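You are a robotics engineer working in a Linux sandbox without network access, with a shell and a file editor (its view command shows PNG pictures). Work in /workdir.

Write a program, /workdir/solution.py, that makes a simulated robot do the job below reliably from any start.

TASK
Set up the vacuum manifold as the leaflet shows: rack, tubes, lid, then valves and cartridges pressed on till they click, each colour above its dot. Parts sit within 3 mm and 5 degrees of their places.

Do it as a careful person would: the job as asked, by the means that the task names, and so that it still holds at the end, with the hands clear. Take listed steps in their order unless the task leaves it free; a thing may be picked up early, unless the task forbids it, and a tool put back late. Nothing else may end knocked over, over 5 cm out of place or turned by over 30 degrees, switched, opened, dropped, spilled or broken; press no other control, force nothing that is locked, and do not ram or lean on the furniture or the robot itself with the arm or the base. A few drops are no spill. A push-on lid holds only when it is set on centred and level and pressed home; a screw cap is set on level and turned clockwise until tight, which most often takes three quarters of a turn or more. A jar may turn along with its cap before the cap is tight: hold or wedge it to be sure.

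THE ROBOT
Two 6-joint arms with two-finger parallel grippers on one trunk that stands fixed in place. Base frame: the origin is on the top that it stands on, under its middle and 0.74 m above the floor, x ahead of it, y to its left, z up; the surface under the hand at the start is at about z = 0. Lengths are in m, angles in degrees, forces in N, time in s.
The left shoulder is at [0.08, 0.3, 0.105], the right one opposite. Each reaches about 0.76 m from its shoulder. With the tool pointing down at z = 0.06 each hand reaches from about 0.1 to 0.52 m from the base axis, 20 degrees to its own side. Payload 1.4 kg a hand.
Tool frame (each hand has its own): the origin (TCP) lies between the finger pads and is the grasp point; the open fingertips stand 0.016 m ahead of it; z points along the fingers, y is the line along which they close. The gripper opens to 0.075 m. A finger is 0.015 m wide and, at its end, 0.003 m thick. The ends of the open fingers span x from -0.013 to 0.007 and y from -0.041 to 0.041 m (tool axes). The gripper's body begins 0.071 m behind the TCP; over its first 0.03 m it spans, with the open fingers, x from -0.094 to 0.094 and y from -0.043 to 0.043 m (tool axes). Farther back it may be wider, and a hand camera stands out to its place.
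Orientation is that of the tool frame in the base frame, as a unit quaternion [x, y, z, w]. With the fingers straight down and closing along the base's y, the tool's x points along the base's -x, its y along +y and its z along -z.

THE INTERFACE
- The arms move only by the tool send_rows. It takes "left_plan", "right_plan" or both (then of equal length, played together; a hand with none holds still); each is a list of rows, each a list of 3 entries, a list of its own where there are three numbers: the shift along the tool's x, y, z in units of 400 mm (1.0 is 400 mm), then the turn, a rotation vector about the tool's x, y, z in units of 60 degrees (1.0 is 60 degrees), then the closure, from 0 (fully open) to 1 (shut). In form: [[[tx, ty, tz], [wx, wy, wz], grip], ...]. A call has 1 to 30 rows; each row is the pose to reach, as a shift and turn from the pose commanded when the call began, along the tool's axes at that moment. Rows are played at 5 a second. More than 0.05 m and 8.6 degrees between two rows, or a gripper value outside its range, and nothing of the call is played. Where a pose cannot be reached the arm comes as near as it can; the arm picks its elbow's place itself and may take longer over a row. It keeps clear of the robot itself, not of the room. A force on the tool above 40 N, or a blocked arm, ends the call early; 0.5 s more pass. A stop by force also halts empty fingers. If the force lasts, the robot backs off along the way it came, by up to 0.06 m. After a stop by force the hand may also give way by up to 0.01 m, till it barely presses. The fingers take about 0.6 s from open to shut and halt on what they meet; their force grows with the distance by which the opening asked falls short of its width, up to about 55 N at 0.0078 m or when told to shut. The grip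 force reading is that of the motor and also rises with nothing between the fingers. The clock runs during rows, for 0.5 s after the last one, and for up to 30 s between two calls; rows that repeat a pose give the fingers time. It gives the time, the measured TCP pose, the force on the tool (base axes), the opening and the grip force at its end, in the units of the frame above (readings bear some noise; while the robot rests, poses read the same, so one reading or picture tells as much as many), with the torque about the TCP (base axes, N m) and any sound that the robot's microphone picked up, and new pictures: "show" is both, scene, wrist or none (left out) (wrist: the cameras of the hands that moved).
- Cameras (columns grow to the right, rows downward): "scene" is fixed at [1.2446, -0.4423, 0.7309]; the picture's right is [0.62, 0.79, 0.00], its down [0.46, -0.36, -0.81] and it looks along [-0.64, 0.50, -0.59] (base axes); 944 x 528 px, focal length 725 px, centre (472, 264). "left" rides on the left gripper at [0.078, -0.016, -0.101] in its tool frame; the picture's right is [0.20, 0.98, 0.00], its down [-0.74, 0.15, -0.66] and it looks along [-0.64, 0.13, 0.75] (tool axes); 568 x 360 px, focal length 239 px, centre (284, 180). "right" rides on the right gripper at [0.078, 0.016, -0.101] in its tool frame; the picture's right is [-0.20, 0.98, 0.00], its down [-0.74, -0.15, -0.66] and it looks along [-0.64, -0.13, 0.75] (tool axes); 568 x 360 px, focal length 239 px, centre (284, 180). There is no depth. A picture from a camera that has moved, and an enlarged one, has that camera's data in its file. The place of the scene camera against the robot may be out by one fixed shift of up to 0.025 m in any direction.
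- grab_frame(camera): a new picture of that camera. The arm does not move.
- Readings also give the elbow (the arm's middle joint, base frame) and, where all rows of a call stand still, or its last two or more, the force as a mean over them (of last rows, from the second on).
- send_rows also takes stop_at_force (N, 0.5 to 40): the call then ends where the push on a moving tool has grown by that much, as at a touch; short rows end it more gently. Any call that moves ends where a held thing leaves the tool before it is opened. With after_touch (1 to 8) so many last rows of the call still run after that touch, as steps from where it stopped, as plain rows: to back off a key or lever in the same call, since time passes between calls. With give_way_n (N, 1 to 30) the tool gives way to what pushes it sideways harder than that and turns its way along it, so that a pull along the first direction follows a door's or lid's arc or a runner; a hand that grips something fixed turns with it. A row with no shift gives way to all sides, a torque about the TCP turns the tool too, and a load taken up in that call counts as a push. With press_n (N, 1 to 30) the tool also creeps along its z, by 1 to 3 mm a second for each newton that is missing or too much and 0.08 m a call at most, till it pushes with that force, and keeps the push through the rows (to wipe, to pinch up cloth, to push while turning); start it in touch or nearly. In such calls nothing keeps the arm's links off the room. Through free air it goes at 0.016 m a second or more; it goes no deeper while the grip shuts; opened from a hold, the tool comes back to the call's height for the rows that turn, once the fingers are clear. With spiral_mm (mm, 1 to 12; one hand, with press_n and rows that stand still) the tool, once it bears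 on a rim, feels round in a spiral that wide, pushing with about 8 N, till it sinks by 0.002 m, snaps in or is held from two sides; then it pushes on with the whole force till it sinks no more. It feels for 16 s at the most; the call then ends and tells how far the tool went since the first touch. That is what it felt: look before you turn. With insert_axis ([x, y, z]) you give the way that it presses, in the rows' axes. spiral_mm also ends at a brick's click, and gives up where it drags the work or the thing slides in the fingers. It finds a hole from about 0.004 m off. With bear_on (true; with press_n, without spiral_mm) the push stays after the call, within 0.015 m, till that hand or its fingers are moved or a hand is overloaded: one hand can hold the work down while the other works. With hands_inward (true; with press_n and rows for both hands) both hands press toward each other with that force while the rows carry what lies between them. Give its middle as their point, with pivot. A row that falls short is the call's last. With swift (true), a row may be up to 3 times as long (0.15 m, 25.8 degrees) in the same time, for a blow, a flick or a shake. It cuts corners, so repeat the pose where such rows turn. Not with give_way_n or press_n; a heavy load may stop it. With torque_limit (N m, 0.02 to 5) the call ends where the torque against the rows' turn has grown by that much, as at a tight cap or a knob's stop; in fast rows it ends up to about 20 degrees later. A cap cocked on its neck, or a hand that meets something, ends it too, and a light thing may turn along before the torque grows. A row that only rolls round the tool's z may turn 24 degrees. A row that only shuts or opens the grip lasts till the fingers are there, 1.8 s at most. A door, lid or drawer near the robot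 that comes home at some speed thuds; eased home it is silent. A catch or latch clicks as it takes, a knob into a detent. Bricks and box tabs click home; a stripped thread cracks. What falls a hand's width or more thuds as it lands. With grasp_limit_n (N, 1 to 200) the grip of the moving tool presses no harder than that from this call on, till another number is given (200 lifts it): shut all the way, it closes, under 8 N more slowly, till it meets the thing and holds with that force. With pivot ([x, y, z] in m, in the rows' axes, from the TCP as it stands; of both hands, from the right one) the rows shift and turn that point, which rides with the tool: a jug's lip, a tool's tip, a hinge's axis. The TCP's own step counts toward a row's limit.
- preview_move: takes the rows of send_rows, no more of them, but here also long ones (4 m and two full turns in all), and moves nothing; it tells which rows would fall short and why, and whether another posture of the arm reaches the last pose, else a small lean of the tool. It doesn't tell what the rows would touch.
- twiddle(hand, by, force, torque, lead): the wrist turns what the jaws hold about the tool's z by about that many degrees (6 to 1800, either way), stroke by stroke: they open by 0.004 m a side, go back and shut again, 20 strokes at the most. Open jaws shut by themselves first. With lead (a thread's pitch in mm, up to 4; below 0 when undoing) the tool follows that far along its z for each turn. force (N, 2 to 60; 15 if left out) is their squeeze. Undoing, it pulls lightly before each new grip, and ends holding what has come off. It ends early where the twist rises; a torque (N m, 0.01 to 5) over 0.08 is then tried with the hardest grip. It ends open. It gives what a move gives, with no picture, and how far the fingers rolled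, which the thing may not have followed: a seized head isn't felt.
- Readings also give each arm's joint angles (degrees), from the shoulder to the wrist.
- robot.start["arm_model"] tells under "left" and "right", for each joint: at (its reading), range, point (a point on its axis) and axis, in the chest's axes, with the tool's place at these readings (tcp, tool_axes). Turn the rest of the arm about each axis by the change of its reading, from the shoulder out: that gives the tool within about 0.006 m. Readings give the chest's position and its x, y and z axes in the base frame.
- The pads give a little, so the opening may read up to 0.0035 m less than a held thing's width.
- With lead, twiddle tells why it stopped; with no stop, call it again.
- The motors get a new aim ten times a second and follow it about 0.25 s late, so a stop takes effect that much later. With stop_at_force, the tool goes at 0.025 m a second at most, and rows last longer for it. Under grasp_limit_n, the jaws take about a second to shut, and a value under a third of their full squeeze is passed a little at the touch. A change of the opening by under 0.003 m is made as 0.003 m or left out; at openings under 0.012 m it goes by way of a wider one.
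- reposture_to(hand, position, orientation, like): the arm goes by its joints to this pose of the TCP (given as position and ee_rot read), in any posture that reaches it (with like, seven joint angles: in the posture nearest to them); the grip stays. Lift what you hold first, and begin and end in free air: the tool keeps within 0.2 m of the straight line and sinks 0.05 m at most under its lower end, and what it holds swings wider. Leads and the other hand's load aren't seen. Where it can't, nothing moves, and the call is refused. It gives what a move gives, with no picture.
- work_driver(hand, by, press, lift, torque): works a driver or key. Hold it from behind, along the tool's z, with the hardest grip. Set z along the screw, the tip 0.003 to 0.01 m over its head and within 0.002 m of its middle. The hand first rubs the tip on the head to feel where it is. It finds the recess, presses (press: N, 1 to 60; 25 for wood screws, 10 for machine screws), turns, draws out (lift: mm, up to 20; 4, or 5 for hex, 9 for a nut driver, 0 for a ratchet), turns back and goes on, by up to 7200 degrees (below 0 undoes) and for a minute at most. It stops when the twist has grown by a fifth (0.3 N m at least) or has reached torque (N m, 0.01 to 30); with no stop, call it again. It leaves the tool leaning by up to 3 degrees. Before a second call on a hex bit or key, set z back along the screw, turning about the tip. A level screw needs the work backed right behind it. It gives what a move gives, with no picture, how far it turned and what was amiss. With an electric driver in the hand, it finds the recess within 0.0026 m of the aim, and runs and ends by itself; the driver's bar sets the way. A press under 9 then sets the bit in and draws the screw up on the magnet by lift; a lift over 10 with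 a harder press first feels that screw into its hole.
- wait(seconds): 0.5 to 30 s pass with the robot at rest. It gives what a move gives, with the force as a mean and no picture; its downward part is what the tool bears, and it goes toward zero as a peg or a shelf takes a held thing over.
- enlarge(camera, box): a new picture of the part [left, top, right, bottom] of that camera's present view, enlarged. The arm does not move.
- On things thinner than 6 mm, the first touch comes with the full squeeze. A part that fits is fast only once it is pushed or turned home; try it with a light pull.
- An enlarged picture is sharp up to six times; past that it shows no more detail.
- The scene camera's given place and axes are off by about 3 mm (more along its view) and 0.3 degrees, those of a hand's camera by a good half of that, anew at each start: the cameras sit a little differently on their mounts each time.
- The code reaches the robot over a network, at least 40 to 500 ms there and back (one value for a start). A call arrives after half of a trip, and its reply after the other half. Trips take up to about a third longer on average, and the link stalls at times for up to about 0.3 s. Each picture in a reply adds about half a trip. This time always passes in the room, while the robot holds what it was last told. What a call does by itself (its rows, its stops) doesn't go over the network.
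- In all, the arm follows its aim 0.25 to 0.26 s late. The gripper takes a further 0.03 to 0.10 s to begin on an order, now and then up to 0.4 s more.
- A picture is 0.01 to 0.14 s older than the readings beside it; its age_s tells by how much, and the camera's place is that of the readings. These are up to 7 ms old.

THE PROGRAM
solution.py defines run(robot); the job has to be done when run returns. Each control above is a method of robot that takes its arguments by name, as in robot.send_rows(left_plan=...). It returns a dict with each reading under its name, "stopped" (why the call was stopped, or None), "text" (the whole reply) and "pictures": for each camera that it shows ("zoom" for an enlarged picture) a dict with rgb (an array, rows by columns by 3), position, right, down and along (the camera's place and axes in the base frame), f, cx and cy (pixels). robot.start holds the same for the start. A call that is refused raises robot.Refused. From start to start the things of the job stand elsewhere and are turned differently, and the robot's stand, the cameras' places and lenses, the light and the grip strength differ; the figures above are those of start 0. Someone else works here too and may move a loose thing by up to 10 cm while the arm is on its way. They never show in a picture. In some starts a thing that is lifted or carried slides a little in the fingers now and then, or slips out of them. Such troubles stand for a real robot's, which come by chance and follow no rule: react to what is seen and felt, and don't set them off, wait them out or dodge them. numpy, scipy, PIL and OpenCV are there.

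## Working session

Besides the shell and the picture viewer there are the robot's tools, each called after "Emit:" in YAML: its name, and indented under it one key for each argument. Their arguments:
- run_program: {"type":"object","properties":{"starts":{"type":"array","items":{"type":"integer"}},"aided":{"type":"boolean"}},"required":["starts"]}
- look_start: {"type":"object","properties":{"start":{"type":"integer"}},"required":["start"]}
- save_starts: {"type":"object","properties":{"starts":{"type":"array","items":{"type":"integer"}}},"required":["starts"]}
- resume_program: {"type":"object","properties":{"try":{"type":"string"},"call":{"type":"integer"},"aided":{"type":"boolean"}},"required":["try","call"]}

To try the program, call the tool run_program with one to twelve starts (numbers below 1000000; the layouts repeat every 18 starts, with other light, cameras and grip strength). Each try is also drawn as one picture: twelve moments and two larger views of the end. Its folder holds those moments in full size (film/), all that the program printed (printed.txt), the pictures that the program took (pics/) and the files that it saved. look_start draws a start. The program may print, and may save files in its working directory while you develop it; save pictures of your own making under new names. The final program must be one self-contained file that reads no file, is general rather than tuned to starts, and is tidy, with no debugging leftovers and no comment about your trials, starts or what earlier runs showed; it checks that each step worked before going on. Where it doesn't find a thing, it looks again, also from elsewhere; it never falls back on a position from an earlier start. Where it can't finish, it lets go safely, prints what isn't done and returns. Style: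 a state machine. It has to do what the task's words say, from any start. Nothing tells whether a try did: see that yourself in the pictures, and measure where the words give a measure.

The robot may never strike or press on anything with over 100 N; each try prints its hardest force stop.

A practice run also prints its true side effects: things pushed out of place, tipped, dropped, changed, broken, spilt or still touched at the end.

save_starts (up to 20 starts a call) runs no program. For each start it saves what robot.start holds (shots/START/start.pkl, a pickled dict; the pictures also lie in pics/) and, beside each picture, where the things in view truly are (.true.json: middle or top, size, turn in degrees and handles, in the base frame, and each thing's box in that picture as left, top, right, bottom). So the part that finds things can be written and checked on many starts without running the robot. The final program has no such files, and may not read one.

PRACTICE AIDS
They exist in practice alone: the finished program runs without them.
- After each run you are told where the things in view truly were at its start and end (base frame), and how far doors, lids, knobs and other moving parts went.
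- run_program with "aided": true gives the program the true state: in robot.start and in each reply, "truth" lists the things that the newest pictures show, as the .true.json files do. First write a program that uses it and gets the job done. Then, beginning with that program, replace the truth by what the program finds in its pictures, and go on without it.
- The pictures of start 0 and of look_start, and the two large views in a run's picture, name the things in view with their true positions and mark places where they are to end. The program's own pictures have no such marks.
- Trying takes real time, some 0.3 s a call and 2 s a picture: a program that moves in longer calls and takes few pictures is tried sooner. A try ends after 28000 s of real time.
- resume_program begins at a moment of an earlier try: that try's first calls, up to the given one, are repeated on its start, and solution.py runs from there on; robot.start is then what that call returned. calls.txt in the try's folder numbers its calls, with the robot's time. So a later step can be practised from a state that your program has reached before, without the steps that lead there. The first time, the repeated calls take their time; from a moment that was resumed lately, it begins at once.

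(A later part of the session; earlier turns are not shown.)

```bash
cd /workdir && ls -la . src dev tmp runs | head -150 && wc -l src/*.py dev/*.py
```

```text
.:
total 44
drwxr-xr-x  9 agent agent 4096 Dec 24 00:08 .
drwxr-xr-x 22 root  root  4096 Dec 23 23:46 ..
-rw-r--r--  1 agent agent  135 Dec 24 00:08 build.py
drwxr-xr-x  3 agent agent 4096 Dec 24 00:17 dev
drwxr-xr-x  2 agent agent 4096 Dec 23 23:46 pics
drwxr-xr-x 27 agent agent 4096 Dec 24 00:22 runs
drwxr-xr-x 20 agent agent 4096 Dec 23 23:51 shots
-rw-r--r--  1 agent agent  608 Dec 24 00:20 solution.py
drwxr-xr-x  2 agent agent 4096 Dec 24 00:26 src
drwxr-xr-x  3 agent agent 4096 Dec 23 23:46 start0
drwxr-xr-x  3 agent agent 4096 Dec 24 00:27 tmp

dev:
total 84
drwxr-xr-x 3 agent agent  4096 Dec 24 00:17 .
drwxr-xr-x 9 agent agent  4096 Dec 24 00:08 ..
drwxr-xr-x 2 agent agent  4096 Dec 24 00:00 __pycache__
-rw-r--r-- 1 agent agent  1925 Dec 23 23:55 kin.py
-rw-r--r-- 1 agent agent  1017 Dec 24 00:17 plot.py
-rw-r--r-- 1 agent agent  2828 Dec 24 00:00 rb.py
-rw-r--r-- 1 agent agent 56559 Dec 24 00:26 sol.py
-rw-r--r-- 1 agent agent  3397 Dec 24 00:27 util.py

runs:
total 108
drwxr-xr-x 27 agent agent 4096 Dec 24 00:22 .
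drwxr-xr-x  9 agent agent 4096 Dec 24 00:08 ..
drwxr-xr-x  4 agent agent 4096 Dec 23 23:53 002_start0
drwxr-xr-x  4 agent agent 4096 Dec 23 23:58 003_start1
drwxr-xr-x  4 agent agent 4096 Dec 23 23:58 003_start2
drwxr-xr-x  4 agent agent 4096 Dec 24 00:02 004_start1
drwxr-xr-x  4 agent agent 4096 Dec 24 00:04 004_start13
drwxr-xr-x  4 agent agent 4096 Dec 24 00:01 004_start2
drwxr-xr-x  4 agent agent 4096 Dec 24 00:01 004_start3
drwxr-xr-x  4 agent agent 4096 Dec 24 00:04 004_start8
drwxr-xr-x  4 agent agent 4096 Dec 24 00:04 004_start9
drwxr-xr-x  4 agent agent 4096 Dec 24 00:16 005_start0
drwxr-xr-x  4 agent agent 4096 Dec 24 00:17 005_start13
drwxr-xr-x  4 agent agent 4096 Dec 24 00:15 005_start3
drwxr-xr-x  4 agent agent 4096 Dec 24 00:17 005_start9
drwxr-xr-x  4 agent agent 4096 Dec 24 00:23 006_start18
drwxr-xr-x  4 agent agent 4096 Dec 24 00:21 006_start20
drwxr-xr-x  4 agent agent 4096 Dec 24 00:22 006_start22
drwxr-xr-x  4 agent agent 4096 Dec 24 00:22 006_start23
drwxr-xr-x  4 agent agent 4096 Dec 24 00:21 006_start25
drwxr-xr-x  4 agent agent 4096 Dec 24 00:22 006_start26
drwxr-xr-x  4 agent agent 4096 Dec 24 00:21 006_start27
drwxr-xr-x  4 agent agent 4096 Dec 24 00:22 006_start28
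drwxr-xr-x  4 agent agent 4096 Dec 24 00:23 006_start29
drwxr-xr-x  4 agent agent 4096 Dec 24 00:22 006_start30
drwxr-xr-x  4 agent agent 4096 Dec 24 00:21 006_start32
drwxr-xr-x  4 agent agent 4096 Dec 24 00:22 006_start35

src:
total 72
drwxr-xr-x 2 agent agent  4096 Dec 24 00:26 .
drwxr-xr-x 9 agent agent  4096 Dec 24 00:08 ..
-rw-r--r-- 1 agent agent  6905 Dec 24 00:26 10_geometry.py
-rw-r--r-- 1 agent agent 11364 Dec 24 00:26 20_shapes.py
-rw-r--r-- 1 agent agent 14889 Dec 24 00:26 30_vision.py
-rw-r--r-- 1 agent agent 13168 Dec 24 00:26 40_world.py
-rw-r--r-- 1 agent agent 10233 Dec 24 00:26 50_find.py

tmp:
total 771680
drwxr-xr-x 3 agent agent      4096 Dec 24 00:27 .
drwxr-xr-x 9 agent agent      4096 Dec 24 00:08 ..
-rw-r--r-- 1 agent agent       999 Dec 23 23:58 an1.py
-rw-r--r-- 1 agent agent       536 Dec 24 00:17 an5.py
-rw-r--r-- 1 agent agent      2017 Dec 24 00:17 an5b.py
-rw-r--r-- 1 agent agent      1458 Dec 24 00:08 cal1.py
-rw-r--r-- 1 agent agent      1970 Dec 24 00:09 cal2.py
-rw-r--r-- 1 agent agent      1378 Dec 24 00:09 cal3.py
-rw-r--r-- 1 agent agent    370977 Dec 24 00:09 cal_004_start13.pkl
-rw-r--r-- 1 agent agent    370962 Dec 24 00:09 cal_004_start8.pkl
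-rw-r--r-- 1 agent agent    371157 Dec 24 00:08 cal_004_start9.pkl
-rw-r--r-- 1 agent agent  11743616 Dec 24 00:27 col.npy
-rw-r--r-- 1 agent agent      1986 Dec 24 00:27 col.py
-rw-r--r-- 1 agent agent      1856 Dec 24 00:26 det.py
-rw-r--r-- 1 agent agent 139240746 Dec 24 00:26 det22.pkl
-rw-r--r-- 1 agent agent      3444 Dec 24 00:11 exp004.py
-rw-r--r-- 1 agent agent      4362 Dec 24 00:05 geo.py
-rw-r--r-- 1 agent agent      2090 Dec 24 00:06 geo2.py
-rw-r--r-- 1 agent agent       623 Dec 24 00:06 grid.py
-rw-r--r-- 1 agent agent       696 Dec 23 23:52 lay.py
-rw-r--r-- 1 agent agent   3642850 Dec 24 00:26 m.png
-rw-r--r-- 1 agent agent   1059802 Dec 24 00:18 m1.png
-rw-r--r-- 1 agent agent       780 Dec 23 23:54 mont.py
-rw-r--r-- 1 agent agent  51331982 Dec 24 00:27 reg18.pkl
-rw-r--r-- 1 agent agent  51331982 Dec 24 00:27 reg20.pkl
-rw-r--r-- 1 agent agent  51331982 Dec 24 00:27 reg22.pkl
-rw-r--r-- 1 agent agent  53172355 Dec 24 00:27 reg23.pkl
-rw-r--r-- 1 agent agent  51331982 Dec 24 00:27 reg25.pkl
-rw-r--r-- 1 agent agent  53172355 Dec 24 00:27 reg26.pkl
-rw-r--r-- 1 agent agent  51331982 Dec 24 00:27 reg27.pkl
-rw-r--r-- 1 agent agent  51331982 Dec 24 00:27 reg28.pkl
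-rw-r--r-- 1 agent agent  49491609 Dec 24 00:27 reg29.pkl
-rw-r--r-- 1 agent agent  51331982 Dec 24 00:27 reg30.pkl
-rw-r--r-- 1 agent agent  53172355 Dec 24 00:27 reg32.pkl
-rw-r--r-- 1 agent agent  51331982 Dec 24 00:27 reg35.pkl
-rw-r--r-- 1 agent agent       301 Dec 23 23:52 sheet.py
-rw-r--r-- 1 agent agent   4499799 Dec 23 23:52 sheet0.png
-rw-r--r-- 1 agent agent   4557800 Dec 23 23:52 sheet1.png
-rw-r--r-- 1 agent agent   4507617 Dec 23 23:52 sheet2.png
drwxr-xr-x 2 agent agent      4096 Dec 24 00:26 src_old
-rw-r--r-- 1 agent agent      1375 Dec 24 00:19 surv.py
-rw-r--r-- 1 agent agent      1292 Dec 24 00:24 tri.py
   187 src/10_geometry.py
   227 src/20_shapes.py
   280 src/30_vision.py
   265 src/40_world.py
   189 src/50_find.py
    39 dev/kin.py
    14 dev/plot.py
    55 dev/rb.py
  1148 dev/sol.py
    65 dev/util.py
  2469 total
```

```bash
cd /workdir && cat src/10_geometry.py src/20_shapes.py
```

```text
"""Sets up a vacuum manifold: rack, tubes, lid, valves and cartridges.

The program keeps a solid model of the bench.  Every picture is matched against that model, and
one Kalman filter turns the matches into the places of the things, the errors of the cameras and
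the errors of the arms.  Grasps and paths are searched in the same model.  A state machine takes
the parts in the leaflet's order and checks each one before it goes on.
Units are metres, radians and newtons; poses are 4 x 4 matrices.
"""
import itertools

import cv2
import numpy as np
from scipy import ndimage
from scipy.spatial import ConvexHull, cKDTree
from scipy.spatial.transform import Rotation

MM = 0.001
DEG = np.pi / 180
UP = np.array([0.0, 0.0, 1.0])


# ---------------------------------------------------------------------------------------------
# Poses
# ---------------------------------------------------------------------------------------------

def turn(axis, angle):
    """Rotation(s) about a coordinate axis, as poses."""
    angle = np.asarray(angle, float)
    pose = np.zeros(angle.shape + (4, 4))
    i, j = (axis + 1) % 3, (axis + 2) % 3
    pose[..., axis, axis] = pose[..., 3, 3] = 1
    pose[..., i, i] = pose[..., j, j] = np.cos(angle)
    pose[..., j, i] = np.sin(angle)
    pose[..., i, j] = -pose[..., j, i]
    return pose


def shift(x=0.0, y=0.0, z=0.0):
    """Translation(s), as poses."""
    x, y, z = np.broadcast_arrays(x, y, z)
    pose = np.zeros(x.shape + (4, 4)) + np.eye(4)
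    pose[..., 0, 3], pose[..., 1, 3], pose[..., 2, 3] = x, y, z
    return pose


def inverse(pose):
    out = np.zeros(pose.shape)
    out[..., :3, :3] = np.swapaxes(pose[..., :3, :3], -1, -2)
    out[..., :3, 3:] = -out[..., :3, :3] @ pose[..., :3, 3:]
    out[..., 3, 3] = 1
    return out


def carry(pose, points):
    """Points (n x 3, or one) of a frame, expressed in its parent."""
    points = np.asarray(points)
    if points.ndim == 1:
        return pose[..., :3, :3] @ points + pose[..., :3, 3]
    return points @ np.swapaxes(pose[..., :3, :3], -1, -2) + pose[..., None, :3, 3]


def nudge(twist):
    """Pose(s) from a shift and a rotation vector."""
    twist = np.asarray(twist, float)
    pose = shift(twist[..., 0], twist[..., 1], twist[..., 2])
    pose[..., :3, :3] = Rotation.from_rotvec(twist[..., 3:]).as_matrix()
    return pose


def twist_of(pose):
    return np.concatenate([pose[..., :3, 3], Rotation.from_matrix(pose[..., :3, :3]).as_rotvec()], -1)


def adjoint(pose):
    """Maps twists of a frame to twists of its parent."""
    out = np.zeros((6, 6))
    out[:3, :3] = out[3:, 3:] = pose[:3, :3]
    out[:3, 3:] = np.cross(pose[:3, 3], pose[:3, :3].T).T
    return out


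def norm(vectors):
    return np.sqrt(np.einsum("...i,...i->...", vectors, vectors))


def unit(vectors):
    return vectors / np.maximum(norm(vectors), 1e-12)[..., None]


def wrap(angle):
    return (angle + np.pi) % (2 * np.pi) - np.pi


def yaw_of(pose):
    return np.arctan2(pose[..., 1, 0], pose[..., 0, 0])


def lean_of(pose):
    return np.arccos(np.clip(pose[..., 2, 2], -1, 1))


def flat(x, y, z, yaw):
    return shift(x, y, z) @ turn(2, yaw)


def ring(axis, count):
    """Unit vectors spread evenly around an axis."""
    angle = (np.arange(count) * 2 * np.pi / count)[:, None]
    first = unit(np.cross(axis, (1.0, 0.1, 0.2)))
    return np.cos(angle) * first + np.sin(angle) * np.cross(axis, first)


def grid(*axes):
    """All combinations of the values, one array an axis."""
    return [a.ravel() for a in np.meshgrid(*axes, indexing="ij")]


# ---------------------------------------------------------------------------------------------
# Arm kinematics (joint angles are counted alike for both arms)
# ---------------------------------------------------------------------------------------------

SIDES = {"left": 1, "right": -1}
SHOULDER = {hand: np.array([0.06, 0.3 * side, 0.105]) for hand, side in SIDES.items()}
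JOINT_AXES = (2, 1, 1, 1, 0, 2)
LINKS = np.array([[0.02, 0, 0], [0, 0, 0.264], [-0.06, 0, 0.245], [0, 0, 0.074], [0, 0, 0],
                  [0.044, 0, 0.1664]])
JOINT_LOW = np.array([-148, -88, 2, -88, -88, -118]) * DEG
JOINT_HIGH = np.array([148, 118, 175, 88, 88, 118]) * DEG
LINK_MASSES = (0.0, 1.47, 0.98, 0.47, 0.40, 0.55)
LINK_CENTRES = np.array([[0, 0, 0], [0, 0, 0.13], [-0.054, 0, 0.122], [-0.05, 0, 0.058],
                         [0, 0, 0.004], [0, 0, 0.075]])


def other(hand):
    return "left" if hand == "right" else "right"


def link_poses(hand, joints):
    """Poses of the six links and of the tool."""
    pose, poses = shift(*SHOULDER[hand]), []
    for k, axis in enumerate(JOINT_AXES):
        poses.append(pose @ turn(axis, joints[..., k]))
        pose = poses[-1] @ shift(*LINKS[k])
    return poses + [pose]


def tool_pose(hand, joints):
    return link_poses(hand, joints)[-1]


def solve_joints(hand, pose):
    """Joint angles for tool pose(s); NaN beyond the arm's length.  Ranges are not checked."""
    wrist = carry(pose, -LINKS[5]) - SHOULDER[hand]
    swing = np.arctan2(wrist[..., 1], wrist[..., 0])
    in_plane = turn(2, -swing) @ pose
    side = -np.arcsin(np.clip(in_plane[..., 1, 2], -1, 1))
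    pitch = np.arctan2(in_plane[..., 0, 2], in_plane[..., 2, 2]) % (2 * np.pi)
    out = np.hypot(wrist[..., 0], wrist[..., 1]) - LINKS[0, 0] - LINKS[3, 2] * np.sin(pitch)
    high = wrist[..., 2] - LINKS[3, 2] * np.cos(pitch)
    upper, fore = norm(LINKS[1]), norm(LINKS[2])
    cosine = (out ** 2 + high ** 2 - upper ** 2 - fore ** 2) / (2 * upper * fore)
    bend = np.arccos(np.where(np.abs(cosine) <= 1, cosine, np.nan))
    lift = np.arctan2(out, high) - np.arctan2(fore * np.sin(bend), upper + fore * np.cos(bend))
    elbow = bend + np.arctan2(-LINKS[2, 0], LINKS[2, 2])
    roll = yaw_of(turn(0, -side) @ turn(1, -pitch) @ in_plane)
    return np.stack([swing, lift, elbow, pitch - lift - elbow, side, roll], -1)


def joint_twists(hand, joints):
    """Twist of the tool about the base origin for each joint (6 x 6, a column a joint)."""
    poses = link_poses(hand, joints)
    axes = np.stack([poses[k][..., :3, axis] for k, axis in enumerate(JOINT_AXES)], -2)
    points = np.stack([pose[..., :3, 3] for pose in poses[:6]], -2)
    return np.swapaxes(np.concatenate([np.cross(points, axes), axes], -1), -1, -2)


def force_torques(twists, point, force):
    """Torques that a force at a point puts on the joints."""
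    wrench = np.concatenate(np.broadcast_arrays(force, np.cross(point, force)), -1)
    return np.einsum("...i,...ij->...j", wrench, twists)


def weight_torques(hand, joints):
    """Torques that the arm's own weight puts on the joints."""
    poses, twists = link_poses(hand, joints), joint_twists(hand, joints)
    return sum(force_torques(twists, carry(poses[k], centre), -9.81 * mass * UP) * (np.arange(6) <= k)
               for k, (mass, centre) in enumerate(zip(LINK_MASSES, LINK_CENTRES)))


# ---------------------------------------------------------------------------------------------
# Solid models (dimensions in mm)
# ---------------------------------------------------------------------------------------------

COLOURS = ("red", "yellow", "green", "blue")
PAINTS = {  # colour of a face that looks up, in a picture balanced on the bench; opacity
    "unknown": ((110, 95, 60), 1), "bench": ((165, 185, 100), 1), "dark": ((48, 46, 38), 1),
    "grey": ((128, 120, 90), 1), "white": ((245, 222, 165), 1), "red": ((190, 42, 25), 1),
    "yellow": ((230, 180, 25), 1), "green": ((48, 125, 42), 1), "blue": ((48, 76, 125), 1),
    "hand": ((58, 52, 40), 1), "milky": ((215, 195, 135), 1), "paper": ((205, 180, 120), 1),
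    "glass": ((130, 155, 100), 0.22), "clear": ((225, 205, 150), 0.25)}
PAINT = {name: k for k, name in enumerate(PAINTS)}
PAINT_RGB = np.array([rgb for rgb, _ in PAINTS.values()], float)
PAINT_OPACITY = np.array([opacity for _, opacity in PAINTS.values()], float)


class Hull:
    """A convex solid.  Its lines (start, end, radius) are the edges that pictures are matched on."""

    def __init__(self, corners, paint, lines=(), hard=True):
        self.corners = corners = np.array(corners, float) * MM
        self.planes = np.unique(ConvexHull(corners).equations.round(7), axis=0)
        self.centre = (corners.min(0) + corners.max(0)) / 2
        self.reach = norm(corners - self.centre).max()
        self.paint, self.hard = PAINT[paint], hard
        self.lines = [(np.array(a) * MM, np.array(b) * MM, radius * MM) for a, b, radius in lines]
        self.circles = []

    def hit(self, origin, rays):
        """Distance along each ray to the solid (inf for a miss) and the normal there."""
        slope = rays @ self.planes[:, :3].T
        slope[np.abs(slope) < 1e-12] = 1e-12
        reach = -(self.planes[:, :3] @ origin + self.planes[:, 3]) / slope
        entries = np.where(slope < 0, reach, -np.inf)
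        near, far = entries.max(1), np.where(slope > 0, reach, np.inf).min(1)
        return np.where((near < far) & (near > 0), near, np.inf), self.planes[entries.argmax(1), :3]

    def distance(self, points):
        return (points @ self.planes[:, :3].T + self.planes[:, 3]).max(-1)

    def skin(self, spacing):
        chords = [np.linspace(a, b, int(norm(b - a) / spacing) + 2) for a, b in itertools.combinations(self.corners, 2)]
        points = np.vstack([self.corners] + chords)
        touching = (np.abs(points @ self.planes[:, :3].T + self.planes[:, 3]) < 0.01 * MM).sum(1)
        return points[np.argsort(-touching, kind="stable")][:np.count_nonzero(touching)]


class Box(Hull):
    def __init__(self, x, y, z, paint, bevel=0.0, traced=True, hard=True):
        spans = [(-s, s) if np.isscalar(s) else s for s in (x, y, z)]
        core = np.array(list(itertools.product(*[(a + bevel, b - bevel) for a, b in spans])))
        lines = [(core[i], core[i | bit], bevel) for i in range(8) for bit in (1, 2, 4) if not i & bit]
        super().__init__(list(itertools.product(*spans)), paint, lines if traced else (), hard)
        self.half = np.ptp(spans, axis=1) * MM / 2

    def distance(self, points):
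        beyond = np.abs(points - self.centre) - self.half
        return norm(np.maximum(beyond, 0)) + np.minimum(beyond.max(-1), 0)


class Rod:
    """A cylinder between two points."""

    def __init__(self, start, end, radius, paint, traced=True, hard=True):
        start, end = np.array(start, float) * MM, np.array(end, float) * MM
        self.centre, self.axis = (start + end) / 2, unit(end - start)
        self.half, self.radius = norm(end - start) / 2, radius * MM
        self.reach = np.hypot(self.half, self.radius)
        self.paint, self.hard = PAINT[paint], hard
        thick = self.half > 0.3 * MM
        self.lines = [(start, end, self.radius)] if traced and thick else []
        self.circles = [(point, self.axis, self.radius) for point in (end, start)[:1 + thick] if traced]

    def hit(self, origin, rays):
        origin = origin - self.centre
        height, climb = origin @ self.axis, rays @ self.axis
        climb[np.abs(climb) < 1e-12] = 1e-12
        start, drift = origin - height * self.axis, rays - climb[:, None] * self.axis
        a, b = (drift ** 2).sum(1) + 1e-15, drift @ start
        square = b ** 2 - a * (start @ start - self.radius ** 2)
        root = np.sqrt(np.maximum(square, 0))
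        cap, wall = (-np.sign(climb) * self.half - height) / climb, (-b - root) / a
        near = np.maximum(cap, wall)
        far = np.minimum((np.sign(climb) * self.half - height) / climb, (root - b) / a)
        normal = np.where((cap > wall)[:, None], -np.sign(climb)[:, None] * self.axis,
                          (start + wall[:, None] * drift) / self.radius)
        return np.where((square > 0) & (near < far) & (near > 0), near, np.inf), normal

    def distance(self, points):
        points = points - self.centre
        height = points @ self.axis
        radial = np.sqrt(np.maximum((points ** 2).sum(-1) - height ** 2, 0)) - self.radius
        axial = np.abs(height) - self.half
        return np.hypot(np.maximum(radial, 0), np.maximum(axial, 0)) + np.minimum(np.maximum(radial, axial), 0)

    def skin(self, spacing):
        heights = np.linspace(-self.half, self.half, int(2 * self.half / spacing) + 2)
        around = self.radius * ring(self.axis, max(int(2 * np.pi * self.radius / spacing), 4))
        return np.vstack([self.centre + height * self.axis + around for height in np.roll(heights, 1)])


def skin_points(solids, spacing):
    """Points on the hard solids' surfaces, about so far apart; corners and edges come first."""
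    points = np.vstack([solid.skin(spacing) for solid in solids if solid.hard])
    kept = np.ones(len(points), bool)
    for first, second in sorted(cKDTree(points).query_pairs(0.45 * spacing)):
        kept[second] &= not kept[first]
    return points[kept]


def post(x, y, low, high, radius, paint, **options):
    return Rod((x, y, low), (x, y, high), radius, paint, **options)


def disc(x, y, z, radius, paint, traced=True):
    return post(x, y, z, z + 0.05, radius, paint, traced=traced, hard=False)


PORT_X = {colour: (k - 1.5) * 44 * MM for k, colour in enumerate(COLOURS)}
SLOT_X = (np.arange(4) - 1.5) * 52 * MM
SLOT_Y = {"valve": -62 * MM, "cartridge": 0.0, "tube": 62 * MM}
RAIL_TOP = {"valve": 20 * MM, "cartridge": 36 * MM, "tube": 46 * MM}
BOARD_TOP = 8 * MM
TANK_FLOOR, TANK_RIM = 12 * MM, 124 * MM
RACK_FLOOR, RACK_DECK = 4 * MM, 60 * MM
LID_SEAT, LID_TOP = 27 * MM, 53 * MM
TIP = 8 * MM
LENGTH = {"tube": 100 * MM, "valve": 29 * MM, "cartridge": 74 * MM}


def stand_shape(_):
    solids = [Box(110, 95, (0, 8), "dark", 2.5)]
    for kind, hole in (("valve", 3.5), ("cartridge", 8.5), ("tube", 8.9)):
        y, top = SLOT_Y[kind] / MM, RAIL_TOP[kind] / MM
        solids.append(Box(100, (y - 15, y + 15), (8, top), "grey"))
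        solids += [disc(x / MM, y, top, hole, "dark", traced=kind != "tube") for x in SLOT_X]
    return solids


def board_shape(_):
    return [Box(115, 115, (0, 8), "dark", 2.5)]


def leaflet_shape(_):
    sheet = [(x, y + back, z) for x in (-206, 206) for y, z in ((0, 0), (140, 275)) for back in (0, 4)]
    prop = [(x, y, z) for x in (-206, 206) for y, z in ((10, 0), (175, 0), (175, 3), (12, 3))]
    return [Hull(sheet, "paper"), Hull(prop, "unknown")]


def tank_shape(_):
    solids = [Box(108, 52, (0, 12), "dark", 3),
              Box(96, (-46.3, -46), (17, 41), "white", traced=False, hard=False),
              Rod((126, -9, 86), (126, 9, 86), 22, "unknown", traced=False),
              Rod((102, 0, 52), (154, 0, 52), 7, "unknown", traced=False)]
    for side in (-1, 1):
        solids.append(Box(102, sorted((38 * side, 46 * side)), (12, 124), "glass", traced=False))
        solids.append(Box(sorted((94 * side, 102 * side)), 38, (12, 124), "glass", traced=False))
    return solids + [Rod((x / MM, -45.9, 29), (x / MM, -46.4, 29), 9, colour, traced=False, hard=False)
                     for colour, x in PORT_X.items()]


def rack_shape(_):
    solids = [Box(92.5, 36.5, (0, 4), "white", 1.5), Box(91, 18, (15, 20), "white"),
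              Box(91, 18, (55, 60), "white"), Box(8, 6, (60, 98), "white", 2)]
    solids += [post(x, y, 4, 55, 3, "white") for x in (-84, 84) for y in (-12, 12)]
    return solids + [disc(x / MM, 0, z, 10.5, "unknown", traced=False) for x in PORT_X.values() for z in (20, 60)]


def lid_shape(_):
    solids = [Box(104, 48, (28, 36), "white", 2), Box(86, 14, (36, 53), "white")]
    solids += [post(x, y, 0, 28, 3.5, "unknown", traced=False) for x in (-89.5, 89.5) for y in (-33, 33)]
    for colour, x in PORT_X.items():
        solids += [disc(x / MM, 0, 53, 11.5, colour), disc(x / MM, 0, 53.05, 5, "white")]
    return solids


def tube_shape(colour):
    return [post(0, 0, 72, 100, 8, colour), post(0, 0, 0, 72, 8, "clear", traced=False)]


def valve_shape(colour):
    return [post(0, 0, 8, 29, 8, colour), post(0, 0, 0, 8, 2.2, "white", traced=False)]


def cartridge_shape(colour):
    return [post(0, 0, 54, 72, 7.8, colour), post(0, 0, 72, 74, 10.5, colour),
            post(0, 0, 30, 54, 7.7, "milky"), post(0, 0, 12, 30, 7.7, "white"),
            post(0, 0, 0, 12, 2.2, "white", traced=False)]


SHAPES = {"stand": stand_shape, "leaflet": leaflet_shape, "board": board_shape, "tank": tank_shape,
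          "rack": rack_shape, "lid": lid_shape, "tube": tube_shape, "valve": valve_shape,
          "cartridge": cartridge_shape}


def finger_shape(side):
    """A finger in the tool frame, with its pad in the plane y = 0."""
    def wedge(outline):
        return Hull([(x, side * y, z) for x, z, thick in outline for y in (0, thick)], "hand")
    return [wedge([(3.5, 18, 3), (-7, 18, 3), (6.5, -10, 9), (-31, -10, 9)]),
            wedge([(6.5, -10, 9), (-31, -10, 9), (6.5, -48, 23), (-63, -48, 23)]),
            wedge([(6.5, -48, 23), (-66, -48, 23), (-92, -56, 23), (6.5, -72, 23), (-92, -72, 23)])]


def hand_shape(side):
    return [Box((-92, 5), 48, (-92, -64), "hand", traced=False),
            post(-44, 0, -200, -92, 31, "hand", traced=False),
            Rod((-20, 5 * side, -135), (86, 17 * side, -112), 7, "hand", traced=False)]


FINGER_SHAPES = {side: finger_shape(side) for side in (-1, 1)}
HAND_SHAPES = {hand: hand_shape(-side) for hand, side in SIDES.items()}
CAMERA_SHAPE = [Box(12, 12, (-24, -1), "hand", traced=False)]
LINK_SHAPES = [
    [post(0, 0, -105, 0, 45, "unknown", traced=False), Rod((20, -50, 0), (20, 50, 0), 42, "unknown", traced=False)],
    [post(0, 0, 0, 264, 42, "unknown", traced=False), Rod((0, -50, 264), (0, 50, 264), 42, "unknown", traced=False)],
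    [Rod((-60, 0, 10), (-60, 0, 245), 38, "unknown", traced=False),
     Rod((0, 0, 0), (-60, 0, 40), 38, "unknown", traced=False),
     Rod((-60, -42, 245), (-60, 42, 245), 36, "unknown", traced=False)],
    [Rod((-100, 0, 74), (-30, 0, 74), 36, "unknown", traced=False),
     Rod((0, 0, 0), (-70, 0, 60), 38, "unknown", traced=False)]]
FIXTURE_SHAPE = [post(0, 0, 0, 75, 52, "unknown", traced=False), post(0, 0, 75, 900, 25, "unknown", traced=False),
                 Box((22, 98), (198, 402), (0, 22), "unknown", traced=False),
                 Box((22, 98), (-402, -198), (0, 22), "unknown", traced=False),
                 Box((-100, 1150), (420, 440), (0, 52), "unknown", traced=False)]
```

```bash
cd /workdir && cat src/30_vision.py
```

```text
# ---------------------------------------------------------------------------------------------
# Pictures, and what the model predicts in them
# ---------------------------------------------------------------------------------------------

def tones(rgb):
    """Brightness and two hue coordinates that don't depend on it."""
    r, g, b = np.moveaxis(np.log(np.asarray(rgb, np.float32) + 14), -1, 0)
    return np.stack([(r + g) / 2, r - g, b - (r + g) / 2], -1)


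CLASS_SPREAD = {"bench": (0.40, 0.075, 0.16), "dark": (0.42, 0.11, 0.20), "grey": (0.30, 0.06, 0.13),
                "white": (0.33, 0.075, 0.15), "red": (0.6, 0.35, 0.45), "yellow": (0.55, 0.16, 0.42),
                "green": (0.55, 0.25, 0.35), "blue": (0.6, 0.25, 0.33)}
CLASS_OF = np.array([PAINT[{"hand": "dark", "milky": "white", "paper": "white"}.get(name, name)] for name in PAINTS])
COLOURED = np.isin(list(PAINTS), COLOURS)


def class_table():
    """For each colour, in steps of four, how likely it shows each of the first paints (0 to 255)."""
    tone = tones(np.stack(grid(*[np.arange(80) * 4 + 2] * 3), -1))
    odds = [np.full(len(tone), 0.01)]
    for name, width in CLASS_SPREAD.items():
        miss = (tone - tones(0.88 * PAINT_RGB[PAINT[name]])) / width
        odds.append(np.exp(-0.5 * (miss ** 2).sum(-1)))
    chance = np.stack(odds, -1) / sum(odds)[:, None]
    chance[:, 0] = 0.5 * (1 - chance[:, COLOURED[:len(odds)]].sum(1))
    return (255 * chance).astype(np.uint8).reshape(80, 80, 80, -1)


CLASS_TABLE = class_table()


class Lens:
    """A pinhole camera at a pose."""

    def __init__(self, picture, pose=None):
        self.focal, self.middle = picture["f"], np.array([picture["cx"], picture["cy"]]) - 0.5
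        self.size, self.pose = np.array(np.shape(picture["rgb"])[1::-1]), pose

    def pixels(self, points):
        """Pixels of points given in the camera's frame."""
        return self.focal * points[..., :2] / np.maximum(points[..., 2:], 1e-3) + self.middle

    def project(self, points):
        return self.pixels(carry(inverse(self.pose), points))

    def rays(self, pixels):
        flat_rays = (np.asarray(pixels, float) - self.middle) / self.focal
        return unit(np.concatenate([flat_rays, np.ones(flat_rays.shape[:-1] + (1,))], -1)) @ self.pose[:3, :3].T

    def inside(self, pixels, border=0):
        return np.all((pixels >= border) & (pixels <= self.size - 1 - border), -1)

    def scale(self, point):
        """Pixels a metre at a point."""
        return self.focal / max(carry(inverse(self.pose), point)[2], 0.03)


def bench_colour(rgb):
    """The colour of the lit bench in a picture, or None if it shows too little of it."""
    pixels = np.asarray(rgb, np.float32)[::4, ::4].reshape(-1, 3)
    _, redness, blueness = tones(pixels).T
    lit = pixels[:, 1] > 0.45 * np.percentile(pixels[:, 1], 98)
    pixels = pixels[(redness < -0.03) & (redness > -0.3) & (blueness < -0.25) & lit]
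    if len(pixels) < 0.08 * len(lit):
        return None
    return np.median(pixels[pixels[:, 1] >= np.percentile(pixels[:, 1], 35)], axis=0)


class View(Lens):
    """One picture, balanced so that the bench has its usual colour."""

    def __init__(self, camera, picture, balance):
        super().__init__(picture)
        rgb = cv2.GaussianBlur(np.asarray(picture["rgb"], np.float32), (0, 0), 0.7) * np.float32(balance)
        bench = bench_colour(rgb)
        gain = 220 / np.percentile(rgb[::4, ::4, 1], 97) if bench is None else PAINT_RGB[PAINT["bench"], 1] / bench[1]
        self.camera, self.rgb, self.maps = camera, rgb * np.float32(np.clip(gain, 0.5, 2)), {}

    def classes(self, blur=0):
        """How likely each pixel shows each of the first paints, blurred by so many pixels."""
        if blur not in self.maps:
            if blur:
                self.maps[blur] = cv2.blur(cv2.blur(self.classes(), (2 * blur + 1,) * 2), (blur | 1,) * 2)
            else:
                r, g, b = np.moveaxis(np.minimum(self.rgb / 4, 79).astype(np.uint8), -1, 0)
                self.maps[blur] = CLASS_TABLE[r, g, b]
        return self.maps[blur]


class Hits:
    """What rays from one point meet among placed shapes, each given as (owner, pose, solids)."""

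    def __init__(self, shapes, origin, rays):
        self.origin, self.rays, self.count = origin, rays, 0
        self.depth = np.where(rays[:, 2] < -1e-3, -origin[2] / np.minimum(rays[:, 2], -1e-3), 9.0)
        x, y, _ = self.points().T
        self.paint = np.where((x > 0) & (x < 1.0) & (y > -0.33) & (y < 0.42), PAINT["bench"], PAINT["unknown"])
        self.shape, self.upward, self.veils = np.full(len(rays), -1), np.ones(len(rays)), []
        for _, pose, solids in shapes:
            self.add(pose, solids)

    def add(self, pose, solids):
        start, local = carry(inverse(pose), self.origin), self.rays @ pose[:3, :3]
        for solid in solids:
            offset = solid.centre - start
            gap = offset @ offset - solid.reach ** 2
            near = np.flatnonzero(local @ offset > np.sqrt(gap)) if gap > 0 else np.arange(len(local))
            if not len(near):
                continue
            depth, normal = solid.hit(start, local[near])
            if PAINT_OPACITY[solid.paint] < 1:
                self.veils.append((near, depth, solid.paint))
                continue
            closer = depth < self.depth[near]
            near = near[closer]
            self.depth[near], self.paint[near], self.shape[near] = depth[closer], solid.paint, self.count
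            self.upward[near] = normal[closer] @ pose[2, :3]
        self.count += 1

    def points(self):
        return self.origin + self.depth[:, None] * self.rays

    def colours(self):
        rgb = PAINT_RGB[self.paint] * (0.75 + 0.25 * self.upward)[:, None]
        for near, depth, paint in self.veils:
            near = near[depth < self.depth[near]]
            rgb[near] += PAINT_OPACITY[paint] * (PAINT_RGB[paint] - rgb[near])
        return rgb


def outline_samples(view, pose, solids, spacing):
    """Points and tangents on a shape's edges and silhouettes, about `spacing` pixels apart."""
    eye = carry(inverse(pose), view.pose[:3, 3])
    points, tangents = [np.zeros((0, 3))], [np.zeros((0, 3))]
    for solid in solids:
        step = max(spacing * norm(solid.centre - eye) / view.focal, 1.2 * MM, solid.reach / 25)
        for start, end, radius in solid.lines:
            count = int(norm(end - start) / step)
            along = start + ((np.arange(count) + 0.5) / max(count, 1))[:, None] * (end - start)
            tangent = unit(end - start)
            to_eye = eye - start - ((eye - start) @ tangent) * tangent
            sine = min(radius / max(norm(to_eye), 1e-6), 1.0)
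            across = np.sqrt(1 - sine ** 2) * np.cross(tangent, unit(to_eye))
            for side in (-1, 1) if radius else (0,):
                points.append(along + radius * (side * across + sine * unit(to_eye)))
                tangents.append(np.tile(tangent, (count, 1)))
        for centre, axis, radius in solid.circles:
            count = max(int(2 * np.pi * radius / step), 8)
            radial = ring(axis, count)
            points.append(centre + radius * radial)
            tangents.append(np.cross(axis, radial))
    groups = np.repeat(np.arange(len(points)), [len(p) for p in points])
    return np.vstack(points), np.vstack(tangents), groups


class Outline:
    """The visible edges of some owners in a view, with the step of colour expected across each."""

    def __init__(self, view, shapes, owners, spacing=4):
        self.view = view
        eye, to_camera, columns = view.pose[:3, 3], inverse(view.pose), []
        for index, (owner, pose, solids) in enumerate(shapes):
            local, tangent, group = outline_samples(view, pose, solids if owner in owners else [], spacing)
            columns.append((local, carry(pose, local), tangent @ pose[:3, :3].T,
                            np.full(len(local), index), group + 1000 * index))
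        local, points, tangent, shape, group = (np.concatenate(column) for column in zip(*columns))
        seen = carry(to_camera, points)
        pixel = view.pixels(seen)
        along = view.pixels(carry(to_camera, points + 0.1 * MM * tangent)) - pixel
        scale = view.focal / np.maximum(seen[:, 2], 1e-3)
        keep = np.flatnonzero((seen[:, 2] > 0.03) & view.inside(pixel, 4) & (norm(along) > 0.02 * MM * scale))
        normal = unit(along[keep, ::-1] * (1, -1))
        pixel, scale, depth = pixel[keep], scale[keep], norm(points[keep] - eye)
        aside = np.maximum(1.6, 1.4 * MM * scale)[:, None] * normal
        hits = Hits(shapes, eye, view.rays(np.vstack([pixel - aside, pixel + aside, pixel])))
        rgb, paint, reach, met = (a.reshape((3, len(keep)) + a.shape[1:])
                                  for a in (hits.colours(), hits.paint, hits.depth, hits.shape))
        open_side = paint[:2] == PAINT["unknown"]
        hidden = reach[2] < depth - np.where(met[2] == shape[keep], 6 * MM, 2 * MM)
        hidden |= ((reach[:2] < depth - 12 * MM) & (met[:2] != shape[keep])).any(0)
        hidden |= (open_side & (reach[:2] < depth + 4 * MM)).any(0) | open_side.all(0)
        good = ~hidden & (CLASS_OF[paint[0]] != CLASS_OF[paint[1]]) & (norm(rgb[1] - rgb[0]) > 35)
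        self.local, self.points, self.shape, self.group = (a[keep][good] for a in (local, points, shape, group))
        self.normal, self.scale = normal[good], scale[good]
        self.sides, self.open_side = rgb[:2, good], open_side[:, good]

    def match(self, pixel, reach):
        """Distance along each normal from `pixel` to the likeliest edge; NaN where there is none."""
        half = int(np.ceil(reach.max())) + 3
        offsets = np.arange(-half, half + 1, dtype=np.float32)
        where = (pixel[:, None] + offsets[:, None] * self.normal[:, None]).astype(np.float32)
        profile = cv2.remap(self.view.rgb, where[..., 0], where[..., 1], cv2.INTER_LINEAR,
                            borderMode=cv2.BORDER_REPLICATE)
        before, after, offsets = profile[:, :-4], profile[:, 4:], offsets[2:-2]
        first = np.where(self.open_side[0, :, None, None], before, self.sides[0][:, None])
        second = np.where(self.open_side[1, :, None, None], after, self.sides[1][:, None])
        expected, change = second - first, profile[:, 3:-1] - profile[:, 1:-3]
        strength = np.maximum((change * unit(expected)).sum(-1), 0)
        hue_miss = sum(norm((tones(seen) - tones(want)) * (0.45, 1, 0.7)) ** 2
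                       for seen, want in ((before, first), (after, second)))
        peak = (strength >= np.roll(strength, 1, 1)) & (strength > np.roll(strength, -1, 1))
        peak &= (strength > np.maximum(7, 0.1 * norm(expected))) & (strength > 0.5 * norm(change))
        peak &= (np.abs(offsets) <= reach[:, None]) & (hue_miss < 0.8)
        merit = peak * np.sqrt(strength) * np.exp(-2 * hue_miss - (offsets / reach[:, None]) ** 2)
        best = np.clip(merit.argmax(1), 1, len(offsets) - 2)
        low, top, high = (strength[np.arange(len(best)), best + k] for k in (-1, 0, 1))
        fine = 0.5 * (high - low) / np.maximum(2 * top - low - high, 1e-6)
        return np.where(merit.max(1) > 0, offsets[best] + np.clip(fine, -1, 1), np.nan)


def sphere_points(count):
    height, angle = 1 - (2 * np.arange(count) + 1) / count, np.arange(count) * np.pi * (3 - np.sqrt(5))
    return np.column_stack([np.sqrt(1 - height ** 2) * np.cos(angle), np.sqrt(1 - height ** 2) * np.sin(angle), height])


class Aspects:
    """For each direction of view, a sample of the points that a shape shows, with their classes."""

    DIRECTIONS, COUNT = sphere_points(240), 160

    def __init__(self, solids, centre, reach):
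        self.solids, self.centre, self.reach = solids, centre, reach
        self.points = np.zeros((len(self.DIRECTIONS), self.COUNT, 3), np.float32)
        self.classes = np.zeros(self.points.shape[:2], int)

    def take(self, eyes, count):
        nearest = ((eyes - self.centre) @ self.DIRECTIONS.T).argmax(1)
        for index in np.unique(nearest):
            if not self.classes[index, 0]:
                self.draw(index)
        return self.points[nearest, :count], self.classes[nearest, :count]

    def draw(self, index):
        random, direction = np.random.default_rng(index), self.DIRECTIONS[index]
        across = np.stack(grid(*[np.linspace(-1, 1, 64)] * 2), -1) @ ring(direction, 4)[:2]
        aloft = shift(z=5.0)
        hits = Hits([(None, aloft, self.solids)], carry(aloft, self.centre + 2 * direction),
                    unit(self.reach * across - 2 * direction))
        shown = np.flatnonzero((hits.shape == 0) & (hits.paint != PAINT["unknown"]))
        if not len(shown):
            self.points[index], self.classes[index] = self.centre, PAINT["white"]
            return
        classes = CLASS_OF[hits.paint[shown]]
        weight = np.bincount(classes)[classes] ** -0.4
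        marks = np.searchsorted(np.cumsum(weight) / weight.sum(), (np.arange(self.COUNT) * 0.618034 + random.random()) % 1)
        self.points[index], self.classes[index] = hits.points()[shown[marks]] - aloft[:3, 3], classes[marks]


class Backdrop(Hits):
    """The model drawn coarsely into a view, to weigh what a thing would add to it."""

    def __init__(self, view, shapes):
        self.view, self.step = view, int(view.size[0] // 140)
        columns, rows = (np.arange(0, size, self.step) + (self.step - 1) / 2 for size in view.size)
        self.rows = len(rows)
        super().__init__(shapes, view.pose[:3, 3], view.rays(np.stack(grid(columns, rows), -1)))

    def cell(self, column, row):
        return column // self.step * self.rows + row // self.step

    def weigh(self, thing, poses, blur_mm=0.0, count=Aspects.COUNT):
        """For points of a thing at each pose: how much each counts, how well it shows its own class,
        how well it shows the backdrop's, and whether it is a coloured one."""
        view = self.view
        in_camera = (inverse(view.pose) @ poses).astype(np.float32)
        points, classes = thing.aspects.take(inverse(in_camera)[:, :3, 3], count)
        seen = carry(in_camera, points)
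        pixel = np.rint(view.pixels(seen))
        inside = view.inside(pixel) & (seen[..., 2] > 0.02)
        column, row = np.moveaxis((pixel * inside[..., None]).astype(int), -1, 0)
        cell = self.cell(column, row)
        scale = view.focal / np.maximum(carry(in_camera, thing.centre)[:, 2], 0.05)
        blur = blur_mm * MM * np.median(scale)
        chances = view.classes(int(2 ** min(np.round(np.log2(blur)), 5)) if blur > 0.7 else 0)
        weight = (inside & (norm(seen) < self.depth[cell] + 6 * MM)) * np.minimum(thing.reach * scale / 16, 1)[:, None]
        return (weight / count, chances[row, column, classes] / 255,
                chances[row, column, CLASS_OF[self.paint[cell]]] / 255, COLOURED[classes])
```

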